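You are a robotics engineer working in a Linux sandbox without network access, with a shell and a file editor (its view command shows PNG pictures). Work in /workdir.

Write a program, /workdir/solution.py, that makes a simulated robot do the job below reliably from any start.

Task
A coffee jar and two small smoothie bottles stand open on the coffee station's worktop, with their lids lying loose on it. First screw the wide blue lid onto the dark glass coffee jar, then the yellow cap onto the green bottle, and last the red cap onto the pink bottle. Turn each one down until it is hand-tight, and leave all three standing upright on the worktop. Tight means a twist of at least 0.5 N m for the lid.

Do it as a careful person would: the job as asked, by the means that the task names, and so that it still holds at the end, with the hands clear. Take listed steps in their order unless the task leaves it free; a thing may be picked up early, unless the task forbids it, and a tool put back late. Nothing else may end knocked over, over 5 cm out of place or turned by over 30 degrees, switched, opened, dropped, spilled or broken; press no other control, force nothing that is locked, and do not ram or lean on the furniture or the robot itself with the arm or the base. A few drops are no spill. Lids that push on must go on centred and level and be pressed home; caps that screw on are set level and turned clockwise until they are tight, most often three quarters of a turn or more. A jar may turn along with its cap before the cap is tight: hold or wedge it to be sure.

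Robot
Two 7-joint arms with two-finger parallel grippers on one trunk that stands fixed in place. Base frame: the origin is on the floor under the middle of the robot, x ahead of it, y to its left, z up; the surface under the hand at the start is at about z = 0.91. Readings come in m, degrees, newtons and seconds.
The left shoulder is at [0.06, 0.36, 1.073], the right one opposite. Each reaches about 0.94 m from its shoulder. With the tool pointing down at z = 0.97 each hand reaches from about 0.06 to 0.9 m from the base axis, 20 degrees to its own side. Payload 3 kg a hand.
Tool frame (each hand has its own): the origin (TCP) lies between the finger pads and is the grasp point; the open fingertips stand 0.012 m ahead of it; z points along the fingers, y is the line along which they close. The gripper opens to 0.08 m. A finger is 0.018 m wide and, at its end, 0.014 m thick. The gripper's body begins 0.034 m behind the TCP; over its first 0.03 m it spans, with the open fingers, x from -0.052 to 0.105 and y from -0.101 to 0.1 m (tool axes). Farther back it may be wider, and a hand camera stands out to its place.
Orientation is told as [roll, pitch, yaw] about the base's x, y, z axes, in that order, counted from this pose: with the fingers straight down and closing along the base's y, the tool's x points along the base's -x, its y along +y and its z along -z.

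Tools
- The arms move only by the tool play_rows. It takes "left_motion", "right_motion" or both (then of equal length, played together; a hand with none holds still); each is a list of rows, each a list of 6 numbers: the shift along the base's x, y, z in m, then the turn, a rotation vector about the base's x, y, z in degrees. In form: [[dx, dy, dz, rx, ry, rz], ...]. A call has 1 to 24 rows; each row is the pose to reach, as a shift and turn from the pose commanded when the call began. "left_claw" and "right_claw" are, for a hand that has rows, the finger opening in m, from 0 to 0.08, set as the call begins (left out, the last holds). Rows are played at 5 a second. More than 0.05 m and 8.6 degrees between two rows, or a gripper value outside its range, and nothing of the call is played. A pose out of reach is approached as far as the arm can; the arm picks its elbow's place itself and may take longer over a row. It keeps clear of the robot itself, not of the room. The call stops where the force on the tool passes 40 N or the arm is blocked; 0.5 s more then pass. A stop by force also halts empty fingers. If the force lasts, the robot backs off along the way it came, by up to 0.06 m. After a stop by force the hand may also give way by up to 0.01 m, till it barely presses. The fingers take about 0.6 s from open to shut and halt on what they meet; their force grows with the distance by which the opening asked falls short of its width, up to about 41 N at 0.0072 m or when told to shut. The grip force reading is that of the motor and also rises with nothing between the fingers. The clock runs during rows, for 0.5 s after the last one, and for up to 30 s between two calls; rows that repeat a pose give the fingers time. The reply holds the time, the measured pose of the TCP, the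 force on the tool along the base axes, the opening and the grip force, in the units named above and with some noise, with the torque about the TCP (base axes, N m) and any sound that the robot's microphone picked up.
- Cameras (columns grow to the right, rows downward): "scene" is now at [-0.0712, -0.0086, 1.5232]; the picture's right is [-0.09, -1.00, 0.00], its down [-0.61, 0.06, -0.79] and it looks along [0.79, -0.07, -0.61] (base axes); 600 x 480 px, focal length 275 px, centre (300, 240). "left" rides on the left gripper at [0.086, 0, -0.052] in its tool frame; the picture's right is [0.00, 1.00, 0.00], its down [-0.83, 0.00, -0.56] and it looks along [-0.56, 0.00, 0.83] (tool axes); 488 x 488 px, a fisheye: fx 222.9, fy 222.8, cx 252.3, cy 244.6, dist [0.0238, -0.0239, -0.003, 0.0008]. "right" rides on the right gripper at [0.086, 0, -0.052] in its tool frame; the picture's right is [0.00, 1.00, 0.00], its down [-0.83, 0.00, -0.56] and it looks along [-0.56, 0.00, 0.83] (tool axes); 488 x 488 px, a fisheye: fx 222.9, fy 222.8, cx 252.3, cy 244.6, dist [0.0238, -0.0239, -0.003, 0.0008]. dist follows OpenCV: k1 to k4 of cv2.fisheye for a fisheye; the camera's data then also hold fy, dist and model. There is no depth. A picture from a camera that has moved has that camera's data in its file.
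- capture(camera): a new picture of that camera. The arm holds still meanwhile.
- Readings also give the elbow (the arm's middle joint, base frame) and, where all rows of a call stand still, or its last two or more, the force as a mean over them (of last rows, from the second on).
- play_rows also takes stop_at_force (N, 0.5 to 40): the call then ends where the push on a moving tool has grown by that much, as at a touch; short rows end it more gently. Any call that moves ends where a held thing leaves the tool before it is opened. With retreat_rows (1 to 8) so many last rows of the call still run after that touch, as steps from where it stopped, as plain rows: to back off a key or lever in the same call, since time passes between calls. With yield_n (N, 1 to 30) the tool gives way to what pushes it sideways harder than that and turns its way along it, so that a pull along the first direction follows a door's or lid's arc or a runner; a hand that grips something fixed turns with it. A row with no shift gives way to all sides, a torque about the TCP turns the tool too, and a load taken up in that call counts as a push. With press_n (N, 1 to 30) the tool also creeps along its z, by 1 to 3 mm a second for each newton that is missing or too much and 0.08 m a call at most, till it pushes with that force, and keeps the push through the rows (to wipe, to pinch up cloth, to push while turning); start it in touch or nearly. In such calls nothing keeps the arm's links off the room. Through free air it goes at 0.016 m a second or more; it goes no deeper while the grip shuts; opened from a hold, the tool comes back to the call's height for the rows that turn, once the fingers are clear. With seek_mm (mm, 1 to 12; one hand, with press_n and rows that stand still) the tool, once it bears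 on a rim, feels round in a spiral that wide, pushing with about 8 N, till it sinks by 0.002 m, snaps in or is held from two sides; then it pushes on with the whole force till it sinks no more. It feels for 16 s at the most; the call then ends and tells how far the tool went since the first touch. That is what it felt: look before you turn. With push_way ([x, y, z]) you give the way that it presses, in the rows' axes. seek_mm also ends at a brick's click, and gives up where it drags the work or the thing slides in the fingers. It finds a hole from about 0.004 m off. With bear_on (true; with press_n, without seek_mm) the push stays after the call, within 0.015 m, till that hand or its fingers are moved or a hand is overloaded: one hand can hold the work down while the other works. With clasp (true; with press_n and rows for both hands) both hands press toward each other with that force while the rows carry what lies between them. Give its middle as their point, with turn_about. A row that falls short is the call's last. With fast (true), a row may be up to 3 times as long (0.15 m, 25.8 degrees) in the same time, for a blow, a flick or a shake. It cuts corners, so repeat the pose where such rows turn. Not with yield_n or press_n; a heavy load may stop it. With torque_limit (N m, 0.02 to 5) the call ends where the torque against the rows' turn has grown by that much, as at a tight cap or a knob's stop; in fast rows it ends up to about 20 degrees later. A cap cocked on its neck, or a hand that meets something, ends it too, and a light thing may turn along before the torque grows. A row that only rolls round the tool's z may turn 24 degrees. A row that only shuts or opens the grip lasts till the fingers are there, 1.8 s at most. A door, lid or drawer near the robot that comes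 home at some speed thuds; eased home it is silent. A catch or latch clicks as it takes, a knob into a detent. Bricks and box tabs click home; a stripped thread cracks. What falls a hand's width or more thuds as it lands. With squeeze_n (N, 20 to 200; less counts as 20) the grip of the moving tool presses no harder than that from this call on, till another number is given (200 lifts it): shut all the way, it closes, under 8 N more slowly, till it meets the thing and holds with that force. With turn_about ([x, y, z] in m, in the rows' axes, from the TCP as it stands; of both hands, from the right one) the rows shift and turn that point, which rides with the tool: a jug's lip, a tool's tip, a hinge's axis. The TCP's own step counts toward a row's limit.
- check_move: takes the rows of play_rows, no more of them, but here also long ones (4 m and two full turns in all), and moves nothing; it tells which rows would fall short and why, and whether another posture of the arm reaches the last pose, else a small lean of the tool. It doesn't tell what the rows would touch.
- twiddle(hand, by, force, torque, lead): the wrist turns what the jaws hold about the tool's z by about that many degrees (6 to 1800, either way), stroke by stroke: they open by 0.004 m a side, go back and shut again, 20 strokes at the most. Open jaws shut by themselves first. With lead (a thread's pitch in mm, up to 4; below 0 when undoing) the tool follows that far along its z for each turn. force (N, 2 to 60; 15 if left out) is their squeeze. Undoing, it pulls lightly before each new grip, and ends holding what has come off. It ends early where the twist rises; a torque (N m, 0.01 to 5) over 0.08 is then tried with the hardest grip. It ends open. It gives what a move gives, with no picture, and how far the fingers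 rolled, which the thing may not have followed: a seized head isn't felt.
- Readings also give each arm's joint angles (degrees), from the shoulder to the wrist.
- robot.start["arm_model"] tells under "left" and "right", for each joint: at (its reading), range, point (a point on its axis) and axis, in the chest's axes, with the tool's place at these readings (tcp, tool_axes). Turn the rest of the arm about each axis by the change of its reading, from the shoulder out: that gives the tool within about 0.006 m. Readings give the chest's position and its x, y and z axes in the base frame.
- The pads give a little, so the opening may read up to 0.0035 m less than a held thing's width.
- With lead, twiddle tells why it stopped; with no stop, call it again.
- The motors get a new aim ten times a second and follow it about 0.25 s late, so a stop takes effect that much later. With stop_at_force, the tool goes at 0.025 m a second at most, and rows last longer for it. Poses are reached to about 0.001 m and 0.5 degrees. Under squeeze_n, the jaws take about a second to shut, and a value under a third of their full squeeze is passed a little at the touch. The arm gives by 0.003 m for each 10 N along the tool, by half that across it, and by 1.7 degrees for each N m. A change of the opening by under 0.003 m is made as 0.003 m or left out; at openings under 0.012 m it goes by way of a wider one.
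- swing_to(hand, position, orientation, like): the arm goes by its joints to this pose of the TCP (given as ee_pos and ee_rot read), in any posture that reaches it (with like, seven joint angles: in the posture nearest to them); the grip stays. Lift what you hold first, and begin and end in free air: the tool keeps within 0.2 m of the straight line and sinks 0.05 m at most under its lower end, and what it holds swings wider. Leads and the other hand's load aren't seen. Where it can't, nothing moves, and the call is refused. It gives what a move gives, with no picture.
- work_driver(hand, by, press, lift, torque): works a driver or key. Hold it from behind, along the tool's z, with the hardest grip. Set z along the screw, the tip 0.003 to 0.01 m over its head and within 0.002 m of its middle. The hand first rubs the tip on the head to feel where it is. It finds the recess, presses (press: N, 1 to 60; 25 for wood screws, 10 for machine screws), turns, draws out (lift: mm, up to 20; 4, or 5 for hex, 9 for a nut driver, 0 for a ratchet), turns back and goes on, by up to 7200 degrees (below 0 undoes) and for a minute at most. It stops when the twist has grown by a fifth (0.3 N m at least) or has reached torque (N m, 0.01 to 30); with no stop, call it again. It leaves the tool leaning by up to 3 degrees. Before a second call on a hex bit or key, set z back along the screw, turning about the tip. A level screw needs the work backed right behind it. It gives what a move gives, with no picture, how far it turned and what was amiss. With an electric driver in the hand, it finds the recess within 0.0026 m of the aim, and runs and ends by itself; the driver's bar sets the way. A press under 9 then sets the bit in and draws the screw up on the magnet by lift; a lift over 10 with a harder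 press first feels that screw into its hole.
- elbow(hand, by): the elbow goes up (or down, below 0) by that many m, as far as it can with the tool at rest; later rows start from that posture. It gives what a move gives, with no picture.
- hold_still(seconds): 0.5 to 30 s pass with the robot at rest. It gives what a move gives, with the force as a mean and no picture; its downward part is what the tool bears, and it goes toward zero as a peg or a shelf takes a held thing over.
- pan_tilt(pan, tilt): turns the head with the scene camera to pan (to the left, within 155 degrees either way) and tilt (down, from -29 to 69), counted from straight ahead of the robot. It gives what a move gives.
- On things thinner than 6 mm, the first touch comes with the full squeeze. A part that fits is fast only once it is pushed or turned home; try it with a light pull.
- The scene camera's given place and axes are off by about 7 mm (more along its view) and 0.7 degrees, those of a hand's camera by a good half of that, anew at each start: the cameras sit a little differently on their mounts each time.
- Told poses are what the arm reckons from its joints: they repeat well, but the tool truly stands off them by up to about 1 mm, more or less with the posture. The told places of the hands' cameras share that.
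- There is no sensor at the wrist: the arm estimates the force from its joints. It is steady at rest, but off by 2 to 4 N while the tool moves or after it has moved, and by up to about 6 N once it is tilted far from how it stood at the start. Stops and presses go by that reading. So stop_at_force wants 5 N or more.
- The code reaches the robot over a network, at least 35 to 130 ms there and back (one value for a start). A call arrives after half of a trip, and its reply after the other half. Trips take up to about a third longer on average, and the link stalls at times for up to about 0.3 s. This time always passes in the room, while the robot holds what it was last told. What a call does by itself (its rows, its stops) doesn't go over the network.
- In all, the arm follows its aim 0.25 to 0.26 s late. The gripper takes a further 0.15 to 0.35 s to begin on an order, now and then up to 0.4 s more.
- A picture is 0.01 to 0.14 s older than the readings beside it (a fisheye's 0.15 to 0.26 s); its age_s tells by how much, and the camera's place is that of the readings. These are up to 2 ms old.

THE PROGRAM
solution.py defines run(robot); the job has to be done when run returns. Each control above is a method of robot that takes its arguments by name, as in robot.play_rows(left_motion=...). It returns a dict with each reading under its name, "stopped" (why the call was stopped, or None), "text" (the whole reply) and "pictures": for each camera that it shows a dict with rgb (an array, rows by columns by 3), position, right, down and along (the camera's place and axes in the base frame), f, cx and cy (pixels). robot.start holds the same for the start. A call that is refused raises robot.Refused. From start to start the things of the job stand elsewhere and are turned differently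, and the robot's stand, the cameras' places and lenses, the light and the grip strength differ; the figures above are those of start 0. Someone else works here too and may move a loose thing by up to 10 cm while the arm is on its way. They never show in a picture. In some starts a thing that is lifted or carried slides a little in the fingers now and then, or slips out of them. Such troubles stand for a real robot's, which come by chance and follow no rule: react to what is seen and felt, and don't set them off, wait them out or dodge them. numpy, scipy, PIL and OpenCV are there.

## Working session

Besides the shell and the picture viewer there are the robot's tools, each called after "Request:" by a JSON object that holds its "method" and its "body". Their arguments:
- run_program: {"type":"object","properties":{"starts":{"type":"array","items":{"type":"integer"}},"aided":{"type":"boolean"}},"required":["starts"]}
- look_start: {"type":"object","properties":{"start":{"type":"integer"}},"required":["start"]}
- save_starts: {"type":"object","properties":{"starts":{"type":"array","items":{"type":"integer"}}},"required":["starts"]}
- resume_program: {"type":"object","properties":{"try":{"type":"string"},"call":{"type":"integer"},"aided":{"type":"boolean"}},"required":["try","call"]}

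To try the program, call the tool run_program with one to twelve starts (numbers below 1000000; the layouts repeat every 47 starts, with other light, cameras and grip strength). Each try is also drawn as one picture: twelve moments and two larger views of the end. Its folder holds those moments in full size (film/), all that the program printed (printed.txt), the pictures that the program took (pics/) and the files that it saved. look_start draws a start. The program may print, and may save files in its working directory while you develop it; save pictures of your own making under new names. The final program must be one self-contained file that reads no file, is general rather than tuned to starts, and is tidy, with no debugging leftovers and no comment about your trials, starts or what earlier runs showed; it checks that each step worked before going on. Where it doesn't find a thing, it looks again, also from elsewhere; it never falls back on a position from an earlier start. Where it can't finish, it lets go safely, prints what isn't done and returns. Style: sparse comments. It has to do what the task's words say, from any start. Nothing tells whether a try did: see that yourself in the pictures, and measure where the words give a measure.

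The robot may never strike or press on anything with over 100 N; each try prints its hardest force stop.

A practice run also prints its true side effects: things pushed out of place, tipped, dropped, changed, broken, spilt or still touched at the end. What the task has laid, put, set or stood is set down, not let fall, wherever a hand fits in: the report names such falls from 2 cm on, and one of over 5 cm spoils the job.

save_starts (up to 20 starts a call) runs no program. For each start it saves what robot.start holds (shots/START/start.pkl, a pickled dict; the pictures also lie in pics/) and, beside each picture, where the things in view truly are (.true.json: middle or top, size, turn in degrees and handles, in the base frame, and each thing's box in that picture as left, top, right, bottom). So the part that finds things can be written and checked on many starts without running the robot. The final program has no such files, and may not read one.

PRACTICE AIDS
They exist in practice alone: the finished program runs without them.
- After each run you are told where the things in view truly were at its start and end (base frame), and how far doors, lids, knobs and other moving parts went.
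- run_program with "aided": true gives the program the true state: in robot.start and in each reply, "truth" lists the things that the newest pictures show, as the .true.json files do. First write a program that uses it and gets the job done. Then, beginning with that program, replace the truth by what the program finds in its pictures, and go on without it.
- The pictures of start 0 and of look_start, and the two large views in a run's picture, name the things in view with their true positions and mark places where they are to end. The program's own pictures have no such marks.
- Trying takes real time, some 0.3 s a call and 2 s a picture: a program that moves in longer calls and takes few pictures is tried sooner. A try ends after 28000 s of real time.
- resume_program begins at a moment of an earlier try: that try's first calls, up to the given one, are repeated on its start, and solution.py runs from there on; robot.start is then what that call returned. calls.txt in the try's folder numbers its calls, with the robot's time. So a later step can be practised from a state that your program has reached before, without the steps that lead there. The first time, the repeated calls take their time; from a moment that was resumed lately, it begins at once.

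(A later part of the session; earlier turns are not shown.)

Request:
{"method": "run_program", "body": {"starts": [47,48,50,51,52,54,55,56,62,63,64,65], "aided": true}}

```text
start 47: the program ran to its end; ended at 1109 s after 866 calls; force stops 0; side effects: none; picture: runs/053_start47/film.png
truly, at the start (base frame, m): coffee jar middle [0.717, -0.237, 0.991], turned -89.0 degrees; smoothie bottle middle [0.553, 0.037, 0.984], turned 180.0 degrees; smoothie bottle middle [0.656, 0.107, 0.984], turned 156.0 degrees; pod coffee brewer lid middle [0.866, 0.245, 1.156], turned to -0.0 degrees (shut 0.0, open 100.0); lid middle [0.59, -0.22, 0.923], turned 90.0 degrees; lid middle [0.58, -0.09, 0.917], turned 90.0 degrees; slice of bread middle [0.625, 0.311, 0.923]; side plate middle [0.625, 0.31, 0.92], turned 90.0 degrees; lid middle [0.58, 0.1, 0.917], turned 90.0 degrees; pod coffee brewer brew button middle [0.966, 0.205, 1.147], slid to -0.0 (shut 0.0, open 0.003); pod coffee brewer power button middle [0.966, 0.285, 1.147], slid to -0.0 (shut 0.0, open 0.003); sugar bowl lid middle [0.785, 0.025, 0.986], turned 90.0 degrees; coffee pod middle [0.64, 0.43, 0.928], turned -90.0 degrees; sugar bowl middle [0.785, 0.025, 0.942], turned 90.0 degrees; toaster browning dial middle [0.807, 0.42, 0.948], turned to 100.0 degrees (shut 0.0, open 250.0); pod coffee brewer middle [0.928, 0.188, 1.027], turned -90.0 degrees
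truly, at the end (base frame, m): coffee jar middle [0.712, -0.227, 0.991], turned -91.0 degrees; smoothie bottle middle [0.564, 0.049, 0.984], turned 165.0 degrees; smoothie bottle middle [0.648, 0.095, 0.984], turned 154.0 degrees; coffee pod middle [0.62, 0.49, 0.928], turned -90.0 degrees; coffee pod middle [0.64, 0.43, 0.928], turned -90.0 degrees; lid middle [0.712, -0.227, 1.063], turned -151.0 degrees; slice of bread middle [0.625, 0.311, 0.923]; side plate middle [0.625, 0.31, 0.92], turned 90.0 degrees; lid middle [0.648, 0.095, 1.054], turned 89.0 degrees
truly, parts that move: pod coffee brewer lid turns from 0 (shut) to 100 (open) degrees: -0 at the start, -0 to -0 on the way, -0 at the end; pod coffee brewer brew button slides from 0 (shut) to 3 (open) mm: -0 at the start, -0 to -0 on the way, -0 at the end; pod coffee brewer power button slides from 0 (shut) to 3 (open) mm: -0 at the start, -0 to -0 on the way, -0 at the end; toaster browning dial turns from 0 (shut) to 250 (open) degrees: 100 at the start, 100 to 100 on the way, 100 at the end; toaster lever slides from 0 (shut) to 76 (open) mm: -0 at the start, -0 to -0 on the way, -0 at the end; toaster cancel button slides from 0 (shut) to 2 (open) mm: -0 at the start, -0 to -0 on the way, -0 at the end; kettle lid turns from 0 (shut) to 82 (open) degrees: -0 at the start, -0 to -0 on the way, -0 at the end; kettle switch turns from 0 (shut) to 14 (open) degrees: 0 at the start, 0 to 0 on the way, 0 at the end
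Looking again: the fingers did not get down round the green bottle

start 48: the program ran to its end; ended at 1128 s after 826 calls; force stops 0; side effects: none; picture: runs/053_start48/film.png
truly, at the start (base frame, m): coffee jar middle [0.833, -0.283, 0.991], turned 28.0 degrees; smoothie bottle middle [0.719, -0.06, 0.984], turned -137.0 degrees; smoothie bottle middle [0.787, 0.03, 0.984], turned 14.0 degrees; lid middle [0.69, -0.27, 0.923], turned 90.0 degrees; lid middle [0.68, -0.14, 0.917], turned 90.0 degrees; lid middle [0.68, 0.05, 0.917], turned 90.0 degrees
truly, at the end (base frame, m): coffee jar middle [0.806, -0.279, 0.991], turned 15.0 degrees; smoothie bottle middle [0.723, -0.07, 0.984], turned -136.0 degrees; smoothie bottle middle [0.778, 0.032, 0.984], turned 15.0 degrees; coffee pod middle [0.72, 0.44, 0.928], turned -90.0 degrees; lid middle [0.806, -0.279, 1.063], turned -162.0 degrees; coffee pod middle [0.74, 0.38, 0.928], turned -90.0 degrees
truly, parts that move: pod coffee brewer lid turns from 0 (shut) to 100 (open) degrees: -0 at the start, -0 to -0 on the way, -0 at the end; toaster browning dial turns from 0 (shut) to 250 (open) degrees: 100 at the start, 100 to 100 on the way, 100 at the end; toaster lever slides from 0 (shut) to 76 (open) mm: -0 at the start, -0 to -0 on the way, -0 at the end; toaster cancel button slides from 0 (shut) to 2 (open) mm: -0 at the start, -0 to -0 on the way, -0 at the end; pod coffee brewer power button slides from 0 (shut) to 3 (open) mm: -0 at the start, -0 to -0 on the way, -0 at the end; kettle lid turns from 0 (shut) to 82 (open) degrees: -0 at the start, -0 to -0 on the way, -0 at the end; kettle switch turns from 0 (shut) to 14 (open) degrees: 0 at the start, 0 to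 0 on the way, 0 at the end; pod coffee brewer brew button slides from 0 (shut) to 3 (open) mm: -0 at the start, -0 to -0 on the way, -0 at the end

start 50: the program ran to its end; ended at 1109 s after 813 calls; force stops 0; side effects: none; picture: runs/053_start50/film.png
truly, at the start (base frame, m): coffee jar middle [0.735, -0.15, 0.991], turned 80.0 degrees; smoothie bottle middle [0.662, -0.002, 0.984], turned -34.0 degrees; smoothie bottle middle [0.721, 0.133, 0.984], turned 80.0 degrees; pod coffee brewer lid middle [0.866, 0.245, 1.156], turned to -0.0 degrees (shut 0.0, open 100.0); lid middle [0.58, 0.1, 0.917], turned 90.0 degrees; slice of bread middle [0.626, 0.31, 0.923]; side plate middle [0.625, 0.31, 0.92], turned 90.0 degrees; lid middle [0.59, -0.22, 0.923], turned 90.0 degrees; lid middle [0.58, -0.09, 0.917], turned 90.0 degrees; coffee pod middle [0.64, 0.43, 0.928], turned -90.0 degrees; sugar bowl lid middle [0.785, 0.025, 0.986], turned 90.0 degrees; coffee pod middle [0.62, 0.49, 0.928], turned -90.0 degrees; pod coffee brewer brew button middle [0.966, 0.205, 1.147], slid to -0.0 (shut 0.0, open 0.003); sugar bowl middle [0.785, 0.025, 0.942], turned 90.0 degrees; pod coffee brewer power button middle [0.966, 0.285, 1.147], slid to -0.0 (shut 0.0, open 0.003)
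truly, at the end (base frame, m): coffee jar middle [0.73, -0.139, 0.991], turned 74.0 degrees; smoothie bottle middle [0.655, 0.012, 0.984], turned -46.0 degrees; smoothie bottle middle [0.716, 0.126, 0.984], turned 76.0 degrees; coffee pod middle [0.62, 0.49, 0.928], turned -90.0 degrees; coffee pod middle [0.64, 0.43, 0.928], turned -90.0 degrees; slice of bread middle [0.626, 0.31, 0.923]; side plate middle [0.625, 0.31, 0.92], turned 90.0 degrees
truly, parts that move: pod coffee brewer lid turns from 0 (shut) to 100 (open) degrees: -0 at the start, -0 to -0 on the way, -0 at the end; pod coffee brewer brew button slides from 0 (shut) to 3 (open) mm: -0 at the start, -0 to -0 on the way, -0 at the end; pod coffee brewer power button slides from 0 (shut) to 3 (open) mm: -0 at the start, -0 to -0 on the way, -0 at the end; toaster browning dial turns from 0 (shut) to 250 (open) degrees: 100 at the start, 100 to 100 on the way, 100 at the end; toaster lever slides from 0 (shut) to 76 (open) mm: -0 at the start, -0 to -0 on the way, -0 at the end; toaster cancel button slides from 0 (shut) to 2 (open) mm: -0 at the start, -0 to -0 on the way, -0 at the end; kettle lid turns from 0 (shut) to 82 (open) degrees: -0 at the start, -0 to -0 on the way, -0 at the end; kettle switch turns from 0 (shut) to 14 (open) degrees: 0 at the start, 0 to 0 on the way, 0 at the end

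start 51: the program ran to its end; ended at 1210 s after 942 calls; force stops 0; side effects: none; picture: runs/053_start51/film.png
truly, at the start (base frame, m): coffee jar middle [0.749, -0.292, 0.991], turned -143.0 degrees; smoothie bottle middle [0.68, -0.047, 0.984], turned -118.0 degrees; smoothie bottle middle [0.799, 0.071, 0.984], turned 67.0 degrees; lid middle [0.64, -0.27, 0.923], turned 90.0 degrees; lid middle [0.63, 0.05, 0.917], turned 90.0 degrees; lid middle [0.63, -0.14, 0.917], turned 90.0 degrees
truly, at the end (base frame, m): coffee jar middle [0.739, -0.284, 0.991], turned -143.0 degrees; smoothie bottle middle [0.681, -0.032, 0.984], turned -136.0 degrees; smoothie bottle middle [0.786, 0.068, 0.984], turned 66.0 degrees; lid middle [0.739, -0.284, 1.063], turned -149.0 degrees; coffee pod middle [0.67, 0.44, 0.928], turned -90.0 degrees; coffee pod middle [0.69, 0.38, 0.928], turned -90.0 degrees; slice of bread middle [0.676, 0.26, 0.923]; side plate middle [0.675, 0.26, 0.92], turned 90.0 degrees
truly, parts that move: pod coffee brewer lid turns from 0 (shut) to 100 (open) degrees: -0 at the start, -0 to -0 on the way, -0 at the end; toaster browning dial turns from 0 (shut) to 250 (open) degrees: 100 at the start, 100 to 100 on the way, 100 at the end; toaster lever slides from 0 (shut) to 76 (open) mm: -0 at the start, -0 to -0 on the way, -0 at the end; toaster cancel button slides from 0 (shut) to 2 (open) mm: -0 at the start, -0 to -0 on the way, -0 at the end; pod coffee brewer power button slides from 0 (shut) to 3 (open) mm: -0 at the start, -0 to -0 on the way, -0 at the end; kettle lid turns from 0 (shut) to 82 (open) degrees: -0 at the start, -0 to -0 on the way, -0 at the end; kettle switch turns from 0 (shut)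 to 14 (open) degrees: 0 at the start, 0 to 0 on the way, 0 at the end; pod coffee brewer brew button slides from 0 (shut) to 3 (open) mm: -0 at the start, -0 to -0 on the way, -0 at the end

start 52: the program ran to its end; ended at 1132 s after 814 calls; force stops 0; side effects: none; picture: runs/053_start52/film.png
truly, at the start (base frame, m): coffee jar middle [0.686, -0.226, 0.991], turned 86.0 degrees; smoothie bottle middle [0.616, -0.037, 0.984], turned 125.0 degrees; smoothie bottle middle [0.698, 0.113, 0.984], turned 87.0 degrees; pod coffee brewer lid middle [0.866, 0.195, 1.156], turned to -0.0 degrees (shut 0.0, open 100.0); lid middle [0.58, 0.05, 0.917], turned 90.0 degrees; lid middle [0.59, -0.27, 0.923], turned 90.0 degrees; slice of bread middle [0.626, 0.261, 0.923]; side plate middle [0.625, 0.26, 0.92], turned 90.0 degrees; lid middle [0.58, -0.14, 0.917], turned 90.0 degrees; sugar bowl lid middle [0.785, -0.025, 0.986], turned 90.0 degrees; pod coffee brewer brew button middle [0.966, 0.155, 1.147], slid to -0.0 (shut 0.0, open 0.003); sugar bowl middle [0.785, -0.025, 0.942], turned 90.0 degrees; coffee pod middle [0.64, 0.38, 0.928], turned -90.0 degrees; pod coffee brewer power button middle [0.966, 0.235, 1.147], slid to -0.0 (shut 0.0, open 0.003)
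truly, at the end (base frame, m): coffee jar middle [0.689, -0.213, 0.991], turned 77.0 degrees; smoothie bottle middle [0.624, -0.048, 0.984], turned 122.0 degrees; smoothie bottle middle [0.699, 0.099, 0.984], turned 75.0 degrees; coffee pod middle [0.62, 0.44, 0.928], turned -90.0 degrees; coffee pod middle [0.64, 0.38, 0.928], turned -90.0 degrees; lid middle [0.689, -0.213, 1.063], turned -159.0 degrees; slice of bread middle [0.626, 0.261, 0.923]; side plate middle [0.625, 0.26, 0.92], turned 90.0 degrees
truly, parts that move: pod coffee brewer lid turns from 0 (shut) to 100 (open) degrees: -0 at the start, -0 to -0 on the way, -0 at the end; pod coffee brewer brew button slides from 0 (shut) to 3 (open) mm: -0 at the start, -0 to -0 on the way, -0 at the end; pod coffee brewer power button slides from 0 (shut) to 3 (open) mm: -0 at the start, -0 to -0 on the way, -0 at the end; toaster browning dial turns from 0 (shut) to 250 (open) degrees: 100 at the start, 100 to 100 on the way, 100 at the end; toaster lever slides from 0 (shut) to 76 (open) mm: -0 at the start, -0 to -0 on the way, -0 at the end; toaster cancel button slides from 0 (shut) to 2 (open) mm: -0 at the start, -0 to -0 on the way, -0 at the end; kettle lid turns from 0 (shut) to 82 (open) degrees: -0 at the start, -0 to -0 on the way, -0 at the end; kettle switch turns from 0 (shut) to 14 (open) degrees: 0 at the start, 0 to 0 on the way, 0 at the end

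start 54: the program ran to its end; ended at 1162 s after 877 calls; force stops 0; side effects: none; picture: runs/053_start54/film.png
truly, at the start (base frame, m): coffee jar middle [0.792, -0.131, 0.991], turned -79.0 degrees; smoothie bottle middle [0.715, -0.034, 0.984], turned 156.0 degrees; smoothie bottle middle [0.737, 0.103, 0.984], turned 2.0 degrees; pod coffee brewer lid middle [0.915, 0.295, 1.156], turned to -0.0 degrees (shut 0.0, open 100.0); slice of bread middle [0.675, 0.361, 0.923]; lid middle [0.63, 0.15, 0.917], turned 90.0 degrees; side plate middle [0.675, 0.36, 0.92], turned 90.0 degrees; lid middle [0.64, -0.17, 0.923], turned 90.0 degrees; coffee pod middle [0.69, 0.48, 0.928], turned -90.0 degrees; pod coffee brewer brew button middle [1.016, 0.255, 1.147], slid to -0.0 (shut 0.0, open 0.003); sugar bowl lid middle [0.835, 0.075, 0.986], turned 90.0 degrees
truly, at the end (base frame, m): coffee jar middle [0.778, -0.136, 0.991], turned -75.0 degrees; smoothie bottle middle [0.707, -0.044, 0.984], turned 133.0 degrees; smoothie bottle middle [0.737, 0.091, 0.984], turned 0.0 degrees; coffee pod middle [0.67, 0.54, 0.928], turned -90.0 degrees; coffee pod middle [0.69, 0.48, 0.928], turned -90.0 degrees; slice of bread middle [0.675, 0.361, 0.923]; side plate middle [0.675, 0.36, 0.92], turned 90.0 degrees
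truly, parts that move: pod coffee brewer lid turns from 0 (shut) to 100 (open) degrees: -0 at the start, -0 to -0 on the way, -0 at the end; pod coffee brewer brew button slides from 0 (shut) to 3 (open) mm: -0 at the start, -0 to -0 on the way, -0 at the end; toaster browning dial turns from 0 (shut) to 250 (open) degrees: 100 at the start, 100 to 100 on the way, 100 at the end; pod coffee brewer power button slides from 0 (shut) to 3 (open) mm: -0 at the start, -0 to -0 on the way, -0 at the end; toaster lever slides from 0 (shut) to 76 (open) mm: -0 at the start, -0 to -0 on the way, -0 at the end; toaster cancel button slides from 0 (shut) to 2 (open) mm: -0 at the start, -0 to -0 on the way, -0 at the end; kettle lid turns from 0 (shut) to 82 (open) degrees: -0 at the start, -0 to -0 on the way, -0 at the end; kettle switch turns from 0 (shut) to 14 (open) degrees: 0 at the start, 0 to 0 on the way, 0 at the end
Looking again: the right hand was stopped: stopped in row 6 (right hand): the held thing left the tool; the commanded pose is now the measured one

start 55: the program ran to its end; ended at 1384 s after 1013 calls; force stops 0; side effects: none; picture: runs/053_start55/film.png
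truly, at the start (base frame, m): coffee jar middle [0.773, -0.153, 0.991], turned -44.0 degrees; smoothie bottle middle [0.648, 0.003, 0.984], turned 22.0 degrees; smoothie bottle middle [0.719, 0.161, 0.984], turned 162.0 degrees; lid middle [0.59, -0.22, 0.923], turned 90.0 degrees; pod coffee brewer lid middle [0.866, 0.245, 1.156], turned to -0.0 degrees (shut 0.0, open 100.0); slice of bread middle [0.626, 0.31, 0.923]; lid middle [0.58, 0.1, 0.917], turned 90.0 degrees; side plate middle [0.625, 0.31, 0.92], turned 90.0 degrees; lid middle [0.58, -0.09, 0.917], turned 90.0 degrees; coffee pod middle [0.64, 0.43, 0.928], turned -90.0 degrees; sugar bowl lid middle [0.785, 0.025, 0.986], turned 90.0 degrees; kettle lid middle [0.937, -0.115, 1.125], turned to -0.0 degrees (shut 0.0, open 82.0); coffee pod middle [0.62, 0.49, 0.928], turned -90.0 degrees; kettle switch middle [0.839, -0.167, 0.948], turned to 0.0 degrees (shut 0.0, open 14.0); pod coffee brewer brew button middle [0.966, 0.205, 1.147], slid to -0.0 (shut 0.0, open 0.003); pod coffee brewer power button middle [0.966, 0.285, 1.147], slid to -0.0 (shut 0.0, open 0.003)
truly, at the end (base frame, m): coffee jar middle [0.759, -0.151, 0.991], turned -46.0 degrees; smoothie bottle middle [0.669, 0.021, 0.984], turned 15.0 degrees; smoothie bottle middle [0.714, 0.149, 0.984], turned 163.0 degrees; coffee pod middle [0.62, 0.49, 0.928], turned -90.0 degrees; coffee pod middle [0.64, 0.43, 0.928], turned -90.0 degrees; slice of bread middle [0.626, 0.31, 0.923]; side plate middle [0.625, 0.31, 0.92], turned 90.0 degrees; lid middle [0.714, 0.149, 1.054], turned 94.0 degrees
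truly, parts that move: pod coffee brewer lid turns from 0 (shut) to 100 (open) degrees: -0 at the start, -0 to -0 on the way, -0 at the end; kettle lid turns from 0 (shut) to 82 (open) degrees: -0 at the start, -0 to -0 on the way, -0 at the end; kettle switch turns from 0 (shut) to 14 (open) degrees: 0 at the start, 0 to 0 on the way, 0 at the end; pod coffee brewer brew button slides from 0 (shut) to 3 (open) mm: -0 at the start, -0 to -0 on the way, -0 at the end; pod coffee brewer power button slides from 0 (shut) to 3 (open) mm: -0 at the start, -0 to -0 on the way, -0 at the end; toaster browning dial turns from 0 (shut) to 250 (open) degrees: 100 at the start, 100 to 100 on the way, 100 at the end; toaster lever slides from 0 (shut) to 76 (open) mm: -0 at the start, -0 to -0 on the way, -0 at the end; toaster cancel button slides from 0 (shut) to 2 (open) mm: -0 at the start, -0 to -0 on the way, -0 at the end
Looking again: the right hand was stopped: stopped in row 8 (right hand): the held thing left the tool; the commanded pose is now the measured one
Looking again: the blue lid lay upside down

start 56: the program ran to its end; ended at 990 s after 748 calls; force stops 0; side effects: none; picture: runs/053_start56/film.png
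truly, at the start (base frame, m): coffee jar middle [0.793, -0.112, 0.991], turned 91.0 degrees; smoothie bottle middle [0.664, 0.034, 0.984], turned -14.0 degrees; smoothie bottle middle [0.749, 0.178, 0.984], turned -15.0 degrees; pod coffee brewer lid middle [0.866, 0.245, 1.156], turned to -0.0 degrees (shut 0.0, open 100.0); slice of bread middle [0.626, 0.31, 0.923]; side plate middle [0.625, 0.31, 0.92], turned 90.0 degrees; coffee pod middle [0.64, 0.43, 0.928], turned -90.0 degrees; coffee pod middle [0.62, 0.49, 0.928], turned -90.0 degrees; lid middle [0.58, 0.1, 0.917], turned 90.0 degrees; toaster browning dial middle [0.808, 0.42, 0.948], turned to 100.0 degrees (shut 0.0, open 250.0); lid middle [0.59, -0.22, 0.923], turned 90.0 degrees; pod coffee brewer power button middle [0.966, 0.285, 1.147], slid to -0.0 (shut 0.0, open 0.003); lid middle [0.58, -0.09, 0.917], turned 90.0 degrees; pod coffee brewer brew button middle [0.966, 0.205, 1.147], slid to -0.0 (shut 0.0, open 0.003); toaster lever middle [0.917, 0.45, 1.036], slid to -0.0 (shut 0.0, open 0.076); sugar bowl lid middle [0.785, 0.025, 0.986], turned 90.0 degrees
truly, at the end (base frame, m): coffee jar middle [0.771, -0.113, 0.991], turned 78.0 degrees; smoothie bottle middle [0.656, 0.044, 0.984], turned -15.0 degrees; smoothie bottle middle [0.741, 0.172, 0.984], turned -16.0 degrees; coffee pod middle [0.62, 0.49, 0.928], turned -90.0 degrees; coffee pod middle [0.64, 0.43, 0.928], turned -90.0 degrees; slice of bread middle [0.626, 0.31, 0.923]; side plate middle [0.625, 0.31, 0.92], turned 90.0 degrees; lid middle [0.741, 0.172, 1.054], turned 89.0 degrees
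truly, parts that move: pod coffee brewer lid turns from 0 (shut) to 100 (open) degrees: -0 at the start, -0 to -0 on the way, -0 at the end; toaster browning dial turns from 0 (shut) to 250 (open) degrees: 100 at the start, 100 to 100 on the way, 100 at the end; pod coffee brewer power button slides from 0 (shut) to 3 (open) mm: -0 at the start, -0 to -0 on the way, -0 at the end; pod coffee brewer brew button slides from 0 (shut) to 3 (open) mm: -0 at the start, -0 to -0 on the way, -0 at the end; toaster lever slides from 0 (shut) to 76 (open) mm: -0 at the start, -0 to -0 on the way, -0 at the end; toaster cancel button slides from 0 (shut) to 2 (open) mm: -0 at the start, -0 to -0 on the way, -0 at the end; kettle lid turns from 0 (shut) to 82 (open) degrees: -0 at the start, -0 to -0 on the way, -0 at the end; kettle switch turns from 0 (shut) to 14 (open) degrees: 0 at the start, 0 to 0 on the way, 0 at the end

start 62: the program ran to its end; ended at 1153 s after 889 calls; force stops 0; side effects: none; picture: runs/053_start62/film.png
truly, at the start (base frame, m): coffee jar middle [0.826, -0.211, 0.991], turned -34.0 degrees; smoothie bottle middle [0.602, -0.075, 0.984], turned 78.0 degrees; smoothie bottle middle [0.774, 0.074, 0.984], turned -79.0 degrees; lid middle [0.63, 0.05, 0.917], turned 90.0 degrees; slice of bread middle [0.676, 0.261, 0.923]; side plate middle [0.675, 0.26, 0.92], turned 90.0 degrees; lid middle [0.64, -0.27, 0.923], turned 90.0 degrees; pod coffee brewer lid middle [0.916, 0.195, 1.156], turned to -0.0 degrees (shut 0.0, open 100.0); lid middle [0.63, -0.14, 0.917], turned 90.0 degrees; sugar bowl lid middle [0.835, -0.025, 0.986], turned 90.0 degrees; coffee pod middle [0.69, 0.38, 0.928], turned -90.0 degrees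; sugar bowl middle [0.835, -0.025, 0.942], turned 90.0 degrees
truly, at the end (base frame, m): coffee jar middle [0.8, -0.208, 0.991], turned -44.0 degrees; smoothie bottle middle [0.611, -0.065, 0.984], turned 76.0 degrees; smoothie bottle middle [0.774, 0.063, 0.984], turned -78.0 degrees; coffee pod middle [0.67, 0.44, 0.928], turned -90.0 degrees; coffee pod middle [0.69, 0.38, 0.928], turned -90.0 degrees; slice of bread middle [0.676, 0.261, 0.923]; side plate middle [0.675, 0.26, 0.92], turned 90.0 degrees
truly, parts that move: pod coffee brewer lid turns from 0 (shut) to 100 (open) degrees: -0 at the start, -0 to -0 on the way, -0 at the end; toaster browning dial turns from 0 (shut) to 250 (open) degrees: 100 at the start, 100 to 100 on the way, 100 at the end; toaster lever slides from 0 (shut) to 76 (open) mm: -0 at the start, -0 to -0 on the way, -0 at the end; pod coffee brewer brew button slides from 0 (shut) to 3 (open) mm: -0 at the start, -0 to -0 on the way, -0 at the end; toaster cancel button slides from 0 (shut) to 2 (open) mm: -0 at the start, -0 to -0 on the way, -0 at the end; pod coffee brewer power button slides from 0 (shut) to 3 (open) mm: -0 at the start, -0 to -0 on the way, -0 at the end; kettle lid turns from 0 (shut) to 82 (open) degrees: -0 at the start, -0 to -0 on the way, -0 at the end; kettle switch turns from 0 (shut) to 14 (open) degrees: 0 at the start, 0 to 0 on the way, 0 at the end

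start 63: the program ran to its end; ended at 1143 s after 870 calls; force stops 0; side effects: none; picture: runs/053_start63/film.png
truly, at the start (base frame, m): coffee jar middle [0.765, -0.177, 0.991], turned 163.0 degrees; smoothie bottle middle [0.702, -0.001, 0.984], turned -168.0 degrees; smoothie bottle middle [0.727, 0.107, 0.984], turned -24.0 degrees; lid middle [0.64, -0.27, 0.923], turned 90.0 degrees; lid middle [0.63, -0.14, 0.917], turned 90.0 degrees; lid middle [0.63, 0.05, 0.917], turned 90.0 degrees; slice of bread middle [0.676, 0.261, 0.923]; side plate middle [0.675, 0.26, 0.92], turned 90.0 degrees
truly, at the end (base frame, m): coffee jar middle [0.774, -0.201, 0.991], turned 162.0 degrees; smoothie bottle middle [0.694, -0.012, 0.984], turned -167.0 degrees; smoothie bottle middle [0.722, 0.096, 0.984], turned -23.0 degrees; coffee pod middle [0.67, 0.44, 0.928], turned -90.0 degrees; coffee pod middle [0.69, 0.38, 0.928], turned -90.0 degrees; slice of bread middle [0.676, 0.261, 0.923]; side plate middle [0.675, 0.26, 0.92], turned 90.0 degrees; lid middle [0.774, -0.201, 1.063], turned -149.0 degrees
truly, parts that move: pod coffee brewer lid turns from 0 (shut) to 100 (open) degrees: -0 at the start, -0 to -0 on the way, -0 at the end; toaster browning dial turns from 0 (shut) to 250 (open) degrees: 100 at the start, 100 to 100 on the way, 100 at the end; toaster lever slides from 0 (shut) to 76 (open) mm: -0 at the start, -0 to -0 on the way, -0 at the end; toaster cancel button slides from 0 (shut) to 2 (open) mm: -0 at the start, -0 to -0 on the way, -0 at the end; pod coffee brewer power button slides from 0 (shut) to 3 (open) mm: -0 at the start, -0 to -0 on the way, -0 at the end; kettle lid turns from 0 (shut) to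 82 (open) degrees: -0 at the start, -0 to -0 on the way, -0 at the end; pod coffee brewer brew button slides from 0 (shut) to 3 (open) mm: -0 at the start, -0 to -0 on the way, -0 at the end; kettle switch turns from 0 (shut) to 14 (open) degrees: 0 at the start, 0 to 0 on the way, 0 at the end

start 64: the program ran to its end; ended at 1336 s after 983 calls; force stops 0; side effects: none; picture: runs/053_start64/film.png
truly, at the start (base frame, m): coffee jar middle [0.727, -0.177, 0.991], turned -94.0 degrees; smoothie bottle middle [0.735, -0.071, 0.984], turned 170.0 degrees; smoothie bottle middle [0.804, 0.304, 0.984], turned -73.0 degrees; lid middle [0.64, -0.27, 0.923], turned 90.0 degrees; lid middle [0.63, -0.14, 0.917], turned 90.0 degrees; pod coffee brewer lid middle [0.916, 0.195, 1.156], turned to -0.0 degrees (shut 0.0, open 100.0); slice of bread middle [0.676, 0.26, 0.923]; side plate middle [0.675, 0.26, 0.92], turned 90.0 degrees; kettle switch middle [0.889, -0.217, 0.948], turned to 0.0 degrees (shut 0.0, open 14.0); kettle lid middle [0.987, -0.165, 1.125], turned to -0.0 degrees (shut 0.0, open 82.0); lid middle [0.63, 0.05, 0.917], turned 90.0 degrees; sugar bowl lid middle [0.835, -0.025, 0.986], turned 90.0 degrees; coffee pod middle [0.69, 0.38, 0.928], turned -90.0 degrees
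truly, at the end (base frame, m): coffee jar middle [0.739, -0.184, 0.991], turned -99.0 degrees; smoothie bottle middle [0.733, -0.084, 0.984], turned 165.0 degrees; smoothie bottle middle [0.778, 0.183, 0.984], turned -75.0 degrees; coffee pod middle [0.67, 0.44, 0.928], turned -90.0 degrees; coffee pod middle [0.69, 0.38, 0.928], turned -90.0 degrees; lid middle [0.739, -0.184, 1.063], turned -136.0 degrees; slice of bread middle [0.676, 0.26, 0.923]; side plate middle [0.675, 0.26, 0.92], turned 90.0 degrees
truly, parts that move: pod coffee brewer lid turns from 0 (shut) to 100 (open) degrees: -0 at the start, -0 to -0 on the way, -0 at the end; kettle switch turns from 0 (shut) to 14 (open) degrees: 0 at the start, 0 to 0 on the way, 0 at the end; kettle lid turns from 0 (shut) to 82 (open) degrees: -0 at the start, -0 to -0 on the way, -0 at the end; toaster browning dial turns from 0 (shut) to 250 (open) degrees: 100 at the start, 100 to 100 on the way, 100 at the end; toaster lever slides from 0 (shut) to 76 (open) mm: -0 at the start, -0 to -0 on the way, -0 at the end; pod coffee brewer power button slides from 0 (shut) to 3 (open) mm: -0 at the start, -0 to -0 on the way, -0 at the end; pod coffee brewer brew button slides from 0 (shut) to 3 (open) mm: -0 at the start, -0 to -0 on the way, -0 at the end; toaster cancel button slides from 0 (shut) to 2 (open) mm: -0 at the start, -0 to -0 on the way, -0 at the end
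Looking again: the right hand was stopped: stopped in row 6 (right hand): the held thing left the tool; the commanded pose is now the measured one

start 65: the program ran to its end; ended at 1160 s after 849 calls; force stops 0; side effects: none; picture: runs/053_start65/film.png
truly, at the start (base frame, m): coffee jar middle [0.853, -0.214, 0.991], turned 135.0 degrees; smoothie bottle middle [0.686, -0.004, 0.984], turned -178.0 degrees; smoothie bottle middle [0.755, 0.116, 0.984], turned -88.0 degrees; lid middle [0.68, 0.1, 0.917], turned 90.0 degrees; pod coffee brewer lid middle [0.966, 0.245, 1.156], turned to -0.0 degrees (shut 0.0, open 100.0); slice of bread middle [0.725, 0.311, 0.923]; side plate middle [0.725, 0.31, 0.92], turned 90.0 degrees; lid middle [0.69, -0.22, 0.923], turned 90.0 degrees; sugar bowl lid middle [0.885, 0.025, 0.986], turned 90.0 degrees; lid middle [0.68, -0.09, 0.917], turned 90.0 degrees; sugar bowl middle [0.885, 0.025, 0.942], turned 90.0 degrees; coffee pod middle [0.74, 0.43, 0.928], turned -90.0 degrees
truly, at the end (base frame, m): coffee jar middle [0.797, -0.216, 0.991], turned 133.0 degrees; smoothie bottle middle [0.692, -0.015, 0.984], turned 164.0 degrees; smoothie bottle middle [0.749, 0.107, 0.984], turned -90.0 degrees; coffee pod middle [0.72, 0.49, 0.928], turned -90.0 degrees; coffee pod middle [0.74, 0.43, 0.928], turned -90.0 degrees; slice of bread middle [0.725, 0.311, 0.923]
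truly, parts that move: pod coffee brewer lid turns from 0 (shut) to 100 (open) degrees: -0 at the start, -0 to -0 on the way, -0 at the end; toaster browning dial turns from 0 (shut) to 250 (open) degrees: 100 at the start, 100 to 100 on the way, 100 at the end; pod coffee brewer power button slides from 0 (shut) to 3 (open) mm: -0 at the start, -0 to -0 on the way, -0 at the end; toaster lever slides from 0 (shut) to 76 (open) mm: -0 at the start, -0 to -0 on the way, -0 at the end; toaster cancel button slides from 0 (shut) to 2 (open) mm: -0 at the start, -0 to -0 on the way, -0 at the end; pod coffee brewer brew button slides from 0 (shut) to 3 (open) mm: -0 at the start, -0 to -0 on the way, -0 at the end; kettle lid turns from 0 (shut) to 82 (open) degrees: -0 at the start, -0 to -0 on the way, -0 at the end; kettle switch turns from 0 (shut) to 14 (open) degrees: 0 at the start, 0 to 0 on the way, 0 at the end
```

```bash
cd /workdir; python dev/delta.py 053 | cut -c1-220; cat dev/delta.py; grep -h -B4 -A3 "did not get down" runs/053_start47/log.txt | cut -c1-170
```

```text
start47 lc N43 ph1 D271 s-1 T1.65 x7>7 | rg N43 ph0 D270 s-15 T1.11 x6>4 | lp N43 ph6 D269 s-2 T1.03 x7>9
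start48 lc N34 ph27 D271 s-12 T0.88 x8>13 | lg N34 ph14 D270 s0 T0.99 x8>7 | lp N34 ph14 D270 s1 T0.88 x8>8
start50 lc N30 ph21 D270 s-6 T1.15 x6>6 | rg N30 ph1 D271 s-16 T0.77 x5>3 | lp N30 ph19 D264 s-4 T0.76 x7>10
start51 lc N43 ph7 D271 s0 T1.65 x8>10 | lg N43 ph6 D270 s-20 T1.28 x7>7 | lp N42 ph6 D270 s0 T0.92 x7>7
start52 lc N31 ph26 D271 s-9 T0.91 x6>8 | lg N30 ph6 D270 s-4 T1.04 x7>5 | rp N30 ph27 D270 s-12 T0.81 x6>7
start54 lc N26 ph15 D270 s-1 T1.44 x7>7 | lg N26 ph4 D270 s-21 T0.66 x6>4 | rp N26 ph1 D270 s-1 T0.85 x6>5
start55 lc N27 ph16 D270 s-1 T1.02 x7>7 | rg N27 ph22 D270 s-7 T0.80 x6>7 | lp N26 ph13 D267 s0 T0.88 x6>6
start56 lc N39 ph0 D270 s-12 T1.08 x8>13 | rg N38 ph16 D270 s-1 T1.15 x6>6 | lp N38 ph17 D271 s-2 T0.97 x7>7
start62 lc N27 ph26 D269 s-11 T0.64 x5>6 | lg N26 ph17 D270 s-2 T0.85 x6>7 | lp N27 ph11 D284 s0 T0.82 x5>5
start63 lc N39 ph13 D270 s0 T1.21 x8>8 | lg N38 ph12 D270 s1 T1.25 x6>6 | rp N39 ph7 D270 s0 T1.14 x8>8
start64 lc N43 ph26 D270 s-9 T1.00 x7>7 | lg N43 ph22 D270 s-7 T0.76 x7>6 | lp N43 ph15 D270 s0 T1.55 x7>8
start65 lc N33 ph15 D269 s-2 T1.52 x7>8 | lg N33 ph2 D270 s-17 T0.86 x6>6 | rp N33 ph2 D270 s-2 T1.09 x6>6
import re,sys,glob
import numpy as np
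def vec(s): return np.array(s.split(),float)
def g(l):
    p=vec(re.search(r' p\[([^\]]*)\]',l)[1])
    r={m[0]:(vec(m[1])+p,int(m[2])) for m in re.findall(r'([csl])\[([^\]]*)\] y(-?\d+)',l)}
    return p, r.get('s') or r.get('c'), r.get('l')
for d in sorted(glob.glob('runs/%s_start*'%sys.argv[1])):
    try: L=open(d+'/log.txt').read().splitlines()
    except OSError: continue
    out=[]
    for i,l in enumerate(L):
        if ' holds ' in l: h=l
        if ' tight ' in l:
            (p0,v0,l0),(p1,v1,l1)=g(h),g(l)
            drop=re.search(r'drop (\S+)',L[i-1])[1]
            if not(v0 and v1 and l0 and l1): out.append('? drop '+drop); continue
            dv=(v1[1]-v0[1]+180)%360-180
            out.append('%s%s N%s ph%d D%d s%d T%s x%.0f>%.0f'%(h.split()[1],h.split()[2][0],re.search(r'w\S+/(\d+)',h)[1],v0[1]%30,(-(l1[1]-l0[1])+dv)%360,dv,drop,(v0[0]-p0)[0],(v1[0]-p0)[0]))
    print(d[9:],' | '.join(out))
 417 r cof took p[580.8 -11 1072.1] F[-1.3 1.3 -2.4] w64.0/43 c[0.2 -1 -80.1] y-90 t0 l[1.2 -1 -8.1] y-151 t0
-5.2 -2.1 -2.6 -4.3 -4.3 -4.1 -5.2 -4.0 -3.3 -5.6 -2.9 -4.0 -5.8 -3.7 -4.1 -2.6 -3.8 -4.3 -4.7 -3.8 -4.8 -5.9 -6.5 -4.0 -4.3 -3.0 -4.0 -4.7 -4.3 -3.8 -4.5  452 r cof carr
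   plan green bottle 33.0 None
     eyes 26 gre [764 160] sight [0 0.4] 0.52 0.0 0.0 
Looking again: the fingers did not get down round the green bottle
     eyes 36 pin [660 112] 0.6 second 0.09
     eyes 36 gre [772 160] 0.6 second 0.15
     eyes 36 cof [708 -228] 0.7 second 0.23
```

```bash
cd /workdir && for s in 50 55 62; do echo "== $s"; grep -A9 "pin holds" runs/053_start$s/log.txt | grep "holds\|stroke\|tight" | cut -c1-330; done; echo; for s in 50 54; do grep -A9 "gre holds" runs/053_start$s/log.txt | grep "stroke" | tail -1 | cut -c1-330; done; grep -A9 "cof holds" runs/053_start62/log.txt | grep "stroke" | tail -1 | cut -c1-330
```

```text
== 50
 906 l pin holds p[616.1 -54.2 972.1] F[-1.4 -4.5 4.1] w52.7/30 s[6.9 1.2 11.9] y79 t0 l[7.9 2.2 84.9] y0 t0
10:0.03 20:0.03 30:0.05 40:0.07 50:0.04 60:0.02 70:0.02 80:-0.04 90:0.01 100:0.02 110:0.02  934 r red stroke drop 0.02 p[623.6 -52.4 1060.3] F[-3 -1.5 0.1] w67.7/0 
120:0.00 130:0.07 140:0.02 150:0.11 160:0.12 170:0.16 180:0.17 190:0.20 200:0.18 210:0.16 220:0.14  956 r red stroke drop 0.17 p[623 -52.1 1059] F[-1.2 -0.4 -0.6] w67.0/0 
230:0.05 240:-0.02 250:0.38 253:0.46 256:0.55 259:0.47 262:0.61 265:0.70 268:0.80 271:0.93 274:0.95 277:0.87 280:0.79  980 r red stroke drop 0.76 p[624.6 -53.5 1057.9] F[-1.5 -1 -0.8] w67.9/0 
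 980 r red tight 280 p[624.6 -53.5 1057.9] F[-1.5 -1 -0.8] w67.9/0 s[1.4 1.5 -73.9] y75 t1 l[1.4 1.5 -3.9] y92 t1
== 55
1181 l pin holds p[613.5 -60.6 972] F[1.1 -1.1 -0.6] w52.2/26 s[6.5 -0.4 12] y163 t0 l[6.5 -0.4 85] y1 t0
10:0.08 20:0.07 30:0.08 40:0.04 50:0.04 60:0.05 70:0.10 80:0.09 90:0.06 100:0.05 110:0.06 1211 r red stroke drop -0.02 p[619.8 -60.7 1059.8] F[1.9 0.3 -0.5] w67.6/0 
120:0.01 130:0.01 140:0.04 150:0.02 160:0.02 170:0.02 180:0.05 190:0.07 200:-0.03 210:-0.02 220:-0.07 1232 r red stroke drop 0.06 p[619.5 -61.4 1057.9] F[1.9 0 0.2] w67.0/0 
230:0.03 240:0.02 250:0.22 260:0.50 263:0.66 266:0.75 269:0.78 272:0.77 275:0.66 278:0.67 281:0.86 284:0.97 287:1.00 1253 r red stroke drop 0.88 p[619.9 -60.3 1058.4] F[2.2 0.2 0.2] w67.4/0 
1253 r red tight 287 p[619.9 -60.3 1058.4] F[2.2 0.2 0.2] w67.4/0 s[0.1 -0.7 -74.4] y163 t0 l[0.1 -0.7 -4.4] y94 t0
== 62
 921 l pin holds p[669.7 -94.1 971.9] F[0.8 2.7 -1.8] w52.9/27 s[5.3 0.1 12.1] y-79 t0 l[5.3 0.1 85.1] y75 t0
10:0.00 20:0.03 30:0.13 40:0.09 50:0.02 60:0.20 70:0.16 80:0.12 90:0.13 100:0.12 110:-0.14  952 r red stroke drop -0.02 p[676.1 -93.3 1059.4] F[-1.3 0.2 0.5] w67.7/0 
120:0.11 130:0.24 140:0.25 143:0.20 146:0.16 149:0.17 152:0.18 155:0.17 158:0.14 161:0.11 164:0.10 167:0.10 170:0.06 173:-0.01 176:0.09 179:0.06 182:0.00 185:-0.03 188:-0.04 191:-0.01 194:-0.05 197:-0.03 200:-0.06 203:-0.04 206:-0.04 209:-0.05 212:-0.05 215:-0.04 218:-0.01 221:-0.02  991 r red stroke drop 0.04 p[676 -93.3 1059.4
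231:0.04 241:0.05 251:0.03 261:0.19 271:0.58 274:0.60 277:0.64 280:0.71 283:0.76 286:0.67 289:0.63 292:0.56 295:0.57 298:0.59 301:0.61 304:0.92 307:0.92 310:0.98 313:1.00 1020 r red stroke drop 0.82 p[676.1 -93.9 1058.2] F[-1.2 -0.4 -0.8] w67.7/0 
1020 r red tight 313 p[676.1 -93.9 1058.2] F[-1.2 -0.4 -0.8] w67.7/0 s[-1.1 0.9 -74.2] y-79 t0 l[-1.1 0.9 -4.2] y151 t0

230:0.05 240:0.02 250:0.23 260:0.41 263:0.48 266:0.54 269:0.56 272:0.57 275:0.70 278:0.69 281:0.73 284:0.53 287:0.65 290:0.82 293:0.55 296:0.50 299:0.87 302:1.03 305:1.04 308:0.81  716 l yel stroke drop 0.77 p[574.5 185.6 1057.7] F[-2.2 -0.9 0.6] w67.0/0 
230:0.01 240:0.02 250:0.20 260:0.41 263:0.48 266:0.53 269:0.56 272:0.52 275:0.66 278:0.69 281:0.61 284:0.37 287:0.43 290:0.49 293:0.94 296:0.71 299:0.91 302:0.89 305:0.76 308:0.66  807 r yel stroke drop 0.66 p[630 -156.1 1058.5] F[-0.1 0.2 -1] w67.6/0 
230:0.07 240:-0.16 250:-0.10 260:0.32 263:0.41 266:0.46 269:0.56 272:0.58 275:0.86 278:0.90 281:0.61 284:0.54  347 r blu stroke drop 0.64 p[630.1 -63 1071.3] F[-1.2 -0.5 -0.1] w79.9/0 
```

```bash
cd /workdir && for r in 040 044 053; do python dev/delta.py $r; done | grep -o "[lr]p N[0-9]* ph[0-9]* D[0-9]* s-*[0-9]* T[0-9.]*" | sort -k2,2 | awk '{printf "%s %s %s; ", $2,$4,$6}'; echo; for r in 040 044 053; do python dev/delta.py $r; done | grep -o "[lr][cg] N[0-9]* ph[0-9]* D[0-9]*" | awk '{print substr($1,2,1), $4}' | sort | uniq -c | tr '\n' ';'; echo; for f in runs/053_*/log.txt; do grep -A9 "pin holds" $f | grep "stroke" | tail -1 | grep -o "[0-9]*:[-0-9.]*" | awk -F: '$2>0.3{printf "%s ",$2}'; echo; done
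```

```text
N25 D270 T0.87; N26 D267 T0.88; N26 D270 T0.85; N27 D284 T0.82; N30 D264 T0.76; N30 D270 T0.81; N32 D271 T0.91; N32 D270 T1.33; N32 D264 T0.70; N33 D270 T1.09; N33 D269 T1.01; N34 D270 T0.88; N34 D264 T0.85; N34 D270 T1.22; N34 D270 T0.89; N37 D270 T1.11; N38 D271 T0.97; N38 D270 T0.96; N38 D270 T1.27; N39 D268 T1.20; N39 D269 T0.94; N39 D270 T1.14; N40 D270 T1.24; N42 D270 T0.92; N42 D268 T0.85; N43 D270 T1.55; N43 D269 T1.03; N45 D270 T1.02; N45 D270 T1.38; 
      3 c D269;     16 c D270;      7 c D271;      3 g D269;     18 g D270;      1 g D271;
0.31 0.50 0.45 0.51 0.66 0.71 0.75 0.81 0.65 0.78 0.92 0.98 0.76 
0.39 0.47 0.56 0.67 0.75 0.84 0.87 0.89 0.92 0.99 
0.38 0.46 0.55 0.47 0.61 0.70 0.80 0.93 0.95 0.87 0.79 
0.33 0.42 0.51 0.62 0.70 0.82 0.70 0.84 0.90 0.88 1.08 
0.32 0.39 0.43 0.53 0.61 0.57 0.63 0.67 0.49 0.56 0.86 0.94 0.97 0.91 0.95 
0.34 0.51 0.60 0.66 0.75 0.91 0.93 0.93 0.97 0.91 
0.50 0.66 0.75 0.78 0.77 0.66 0.67 0.86 0.97 1.00 
0.34 0.31 0.37 0.44 0.57 0.67 0.77 0.75 0.67 0.62 0.53 0.49 0.59 0.88 1.24 1.11 1.01 
0.58 0.60 0.64 0.71 0.76 0.67 0.63 0.56 0.57 0.59 0.61 0.92 0.92 0.98 1.00 
0.37 0.49 0.57 0.67 0.77 0.84 0.91 0.81 1.03 
0.54 0.72 0.96 1.00 1.04 1.12 1.26 
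0.56 0.66 0.74 0.67 0.60 0.45 0.64 0.83 0.98 0.98 0.99 1.00 
```

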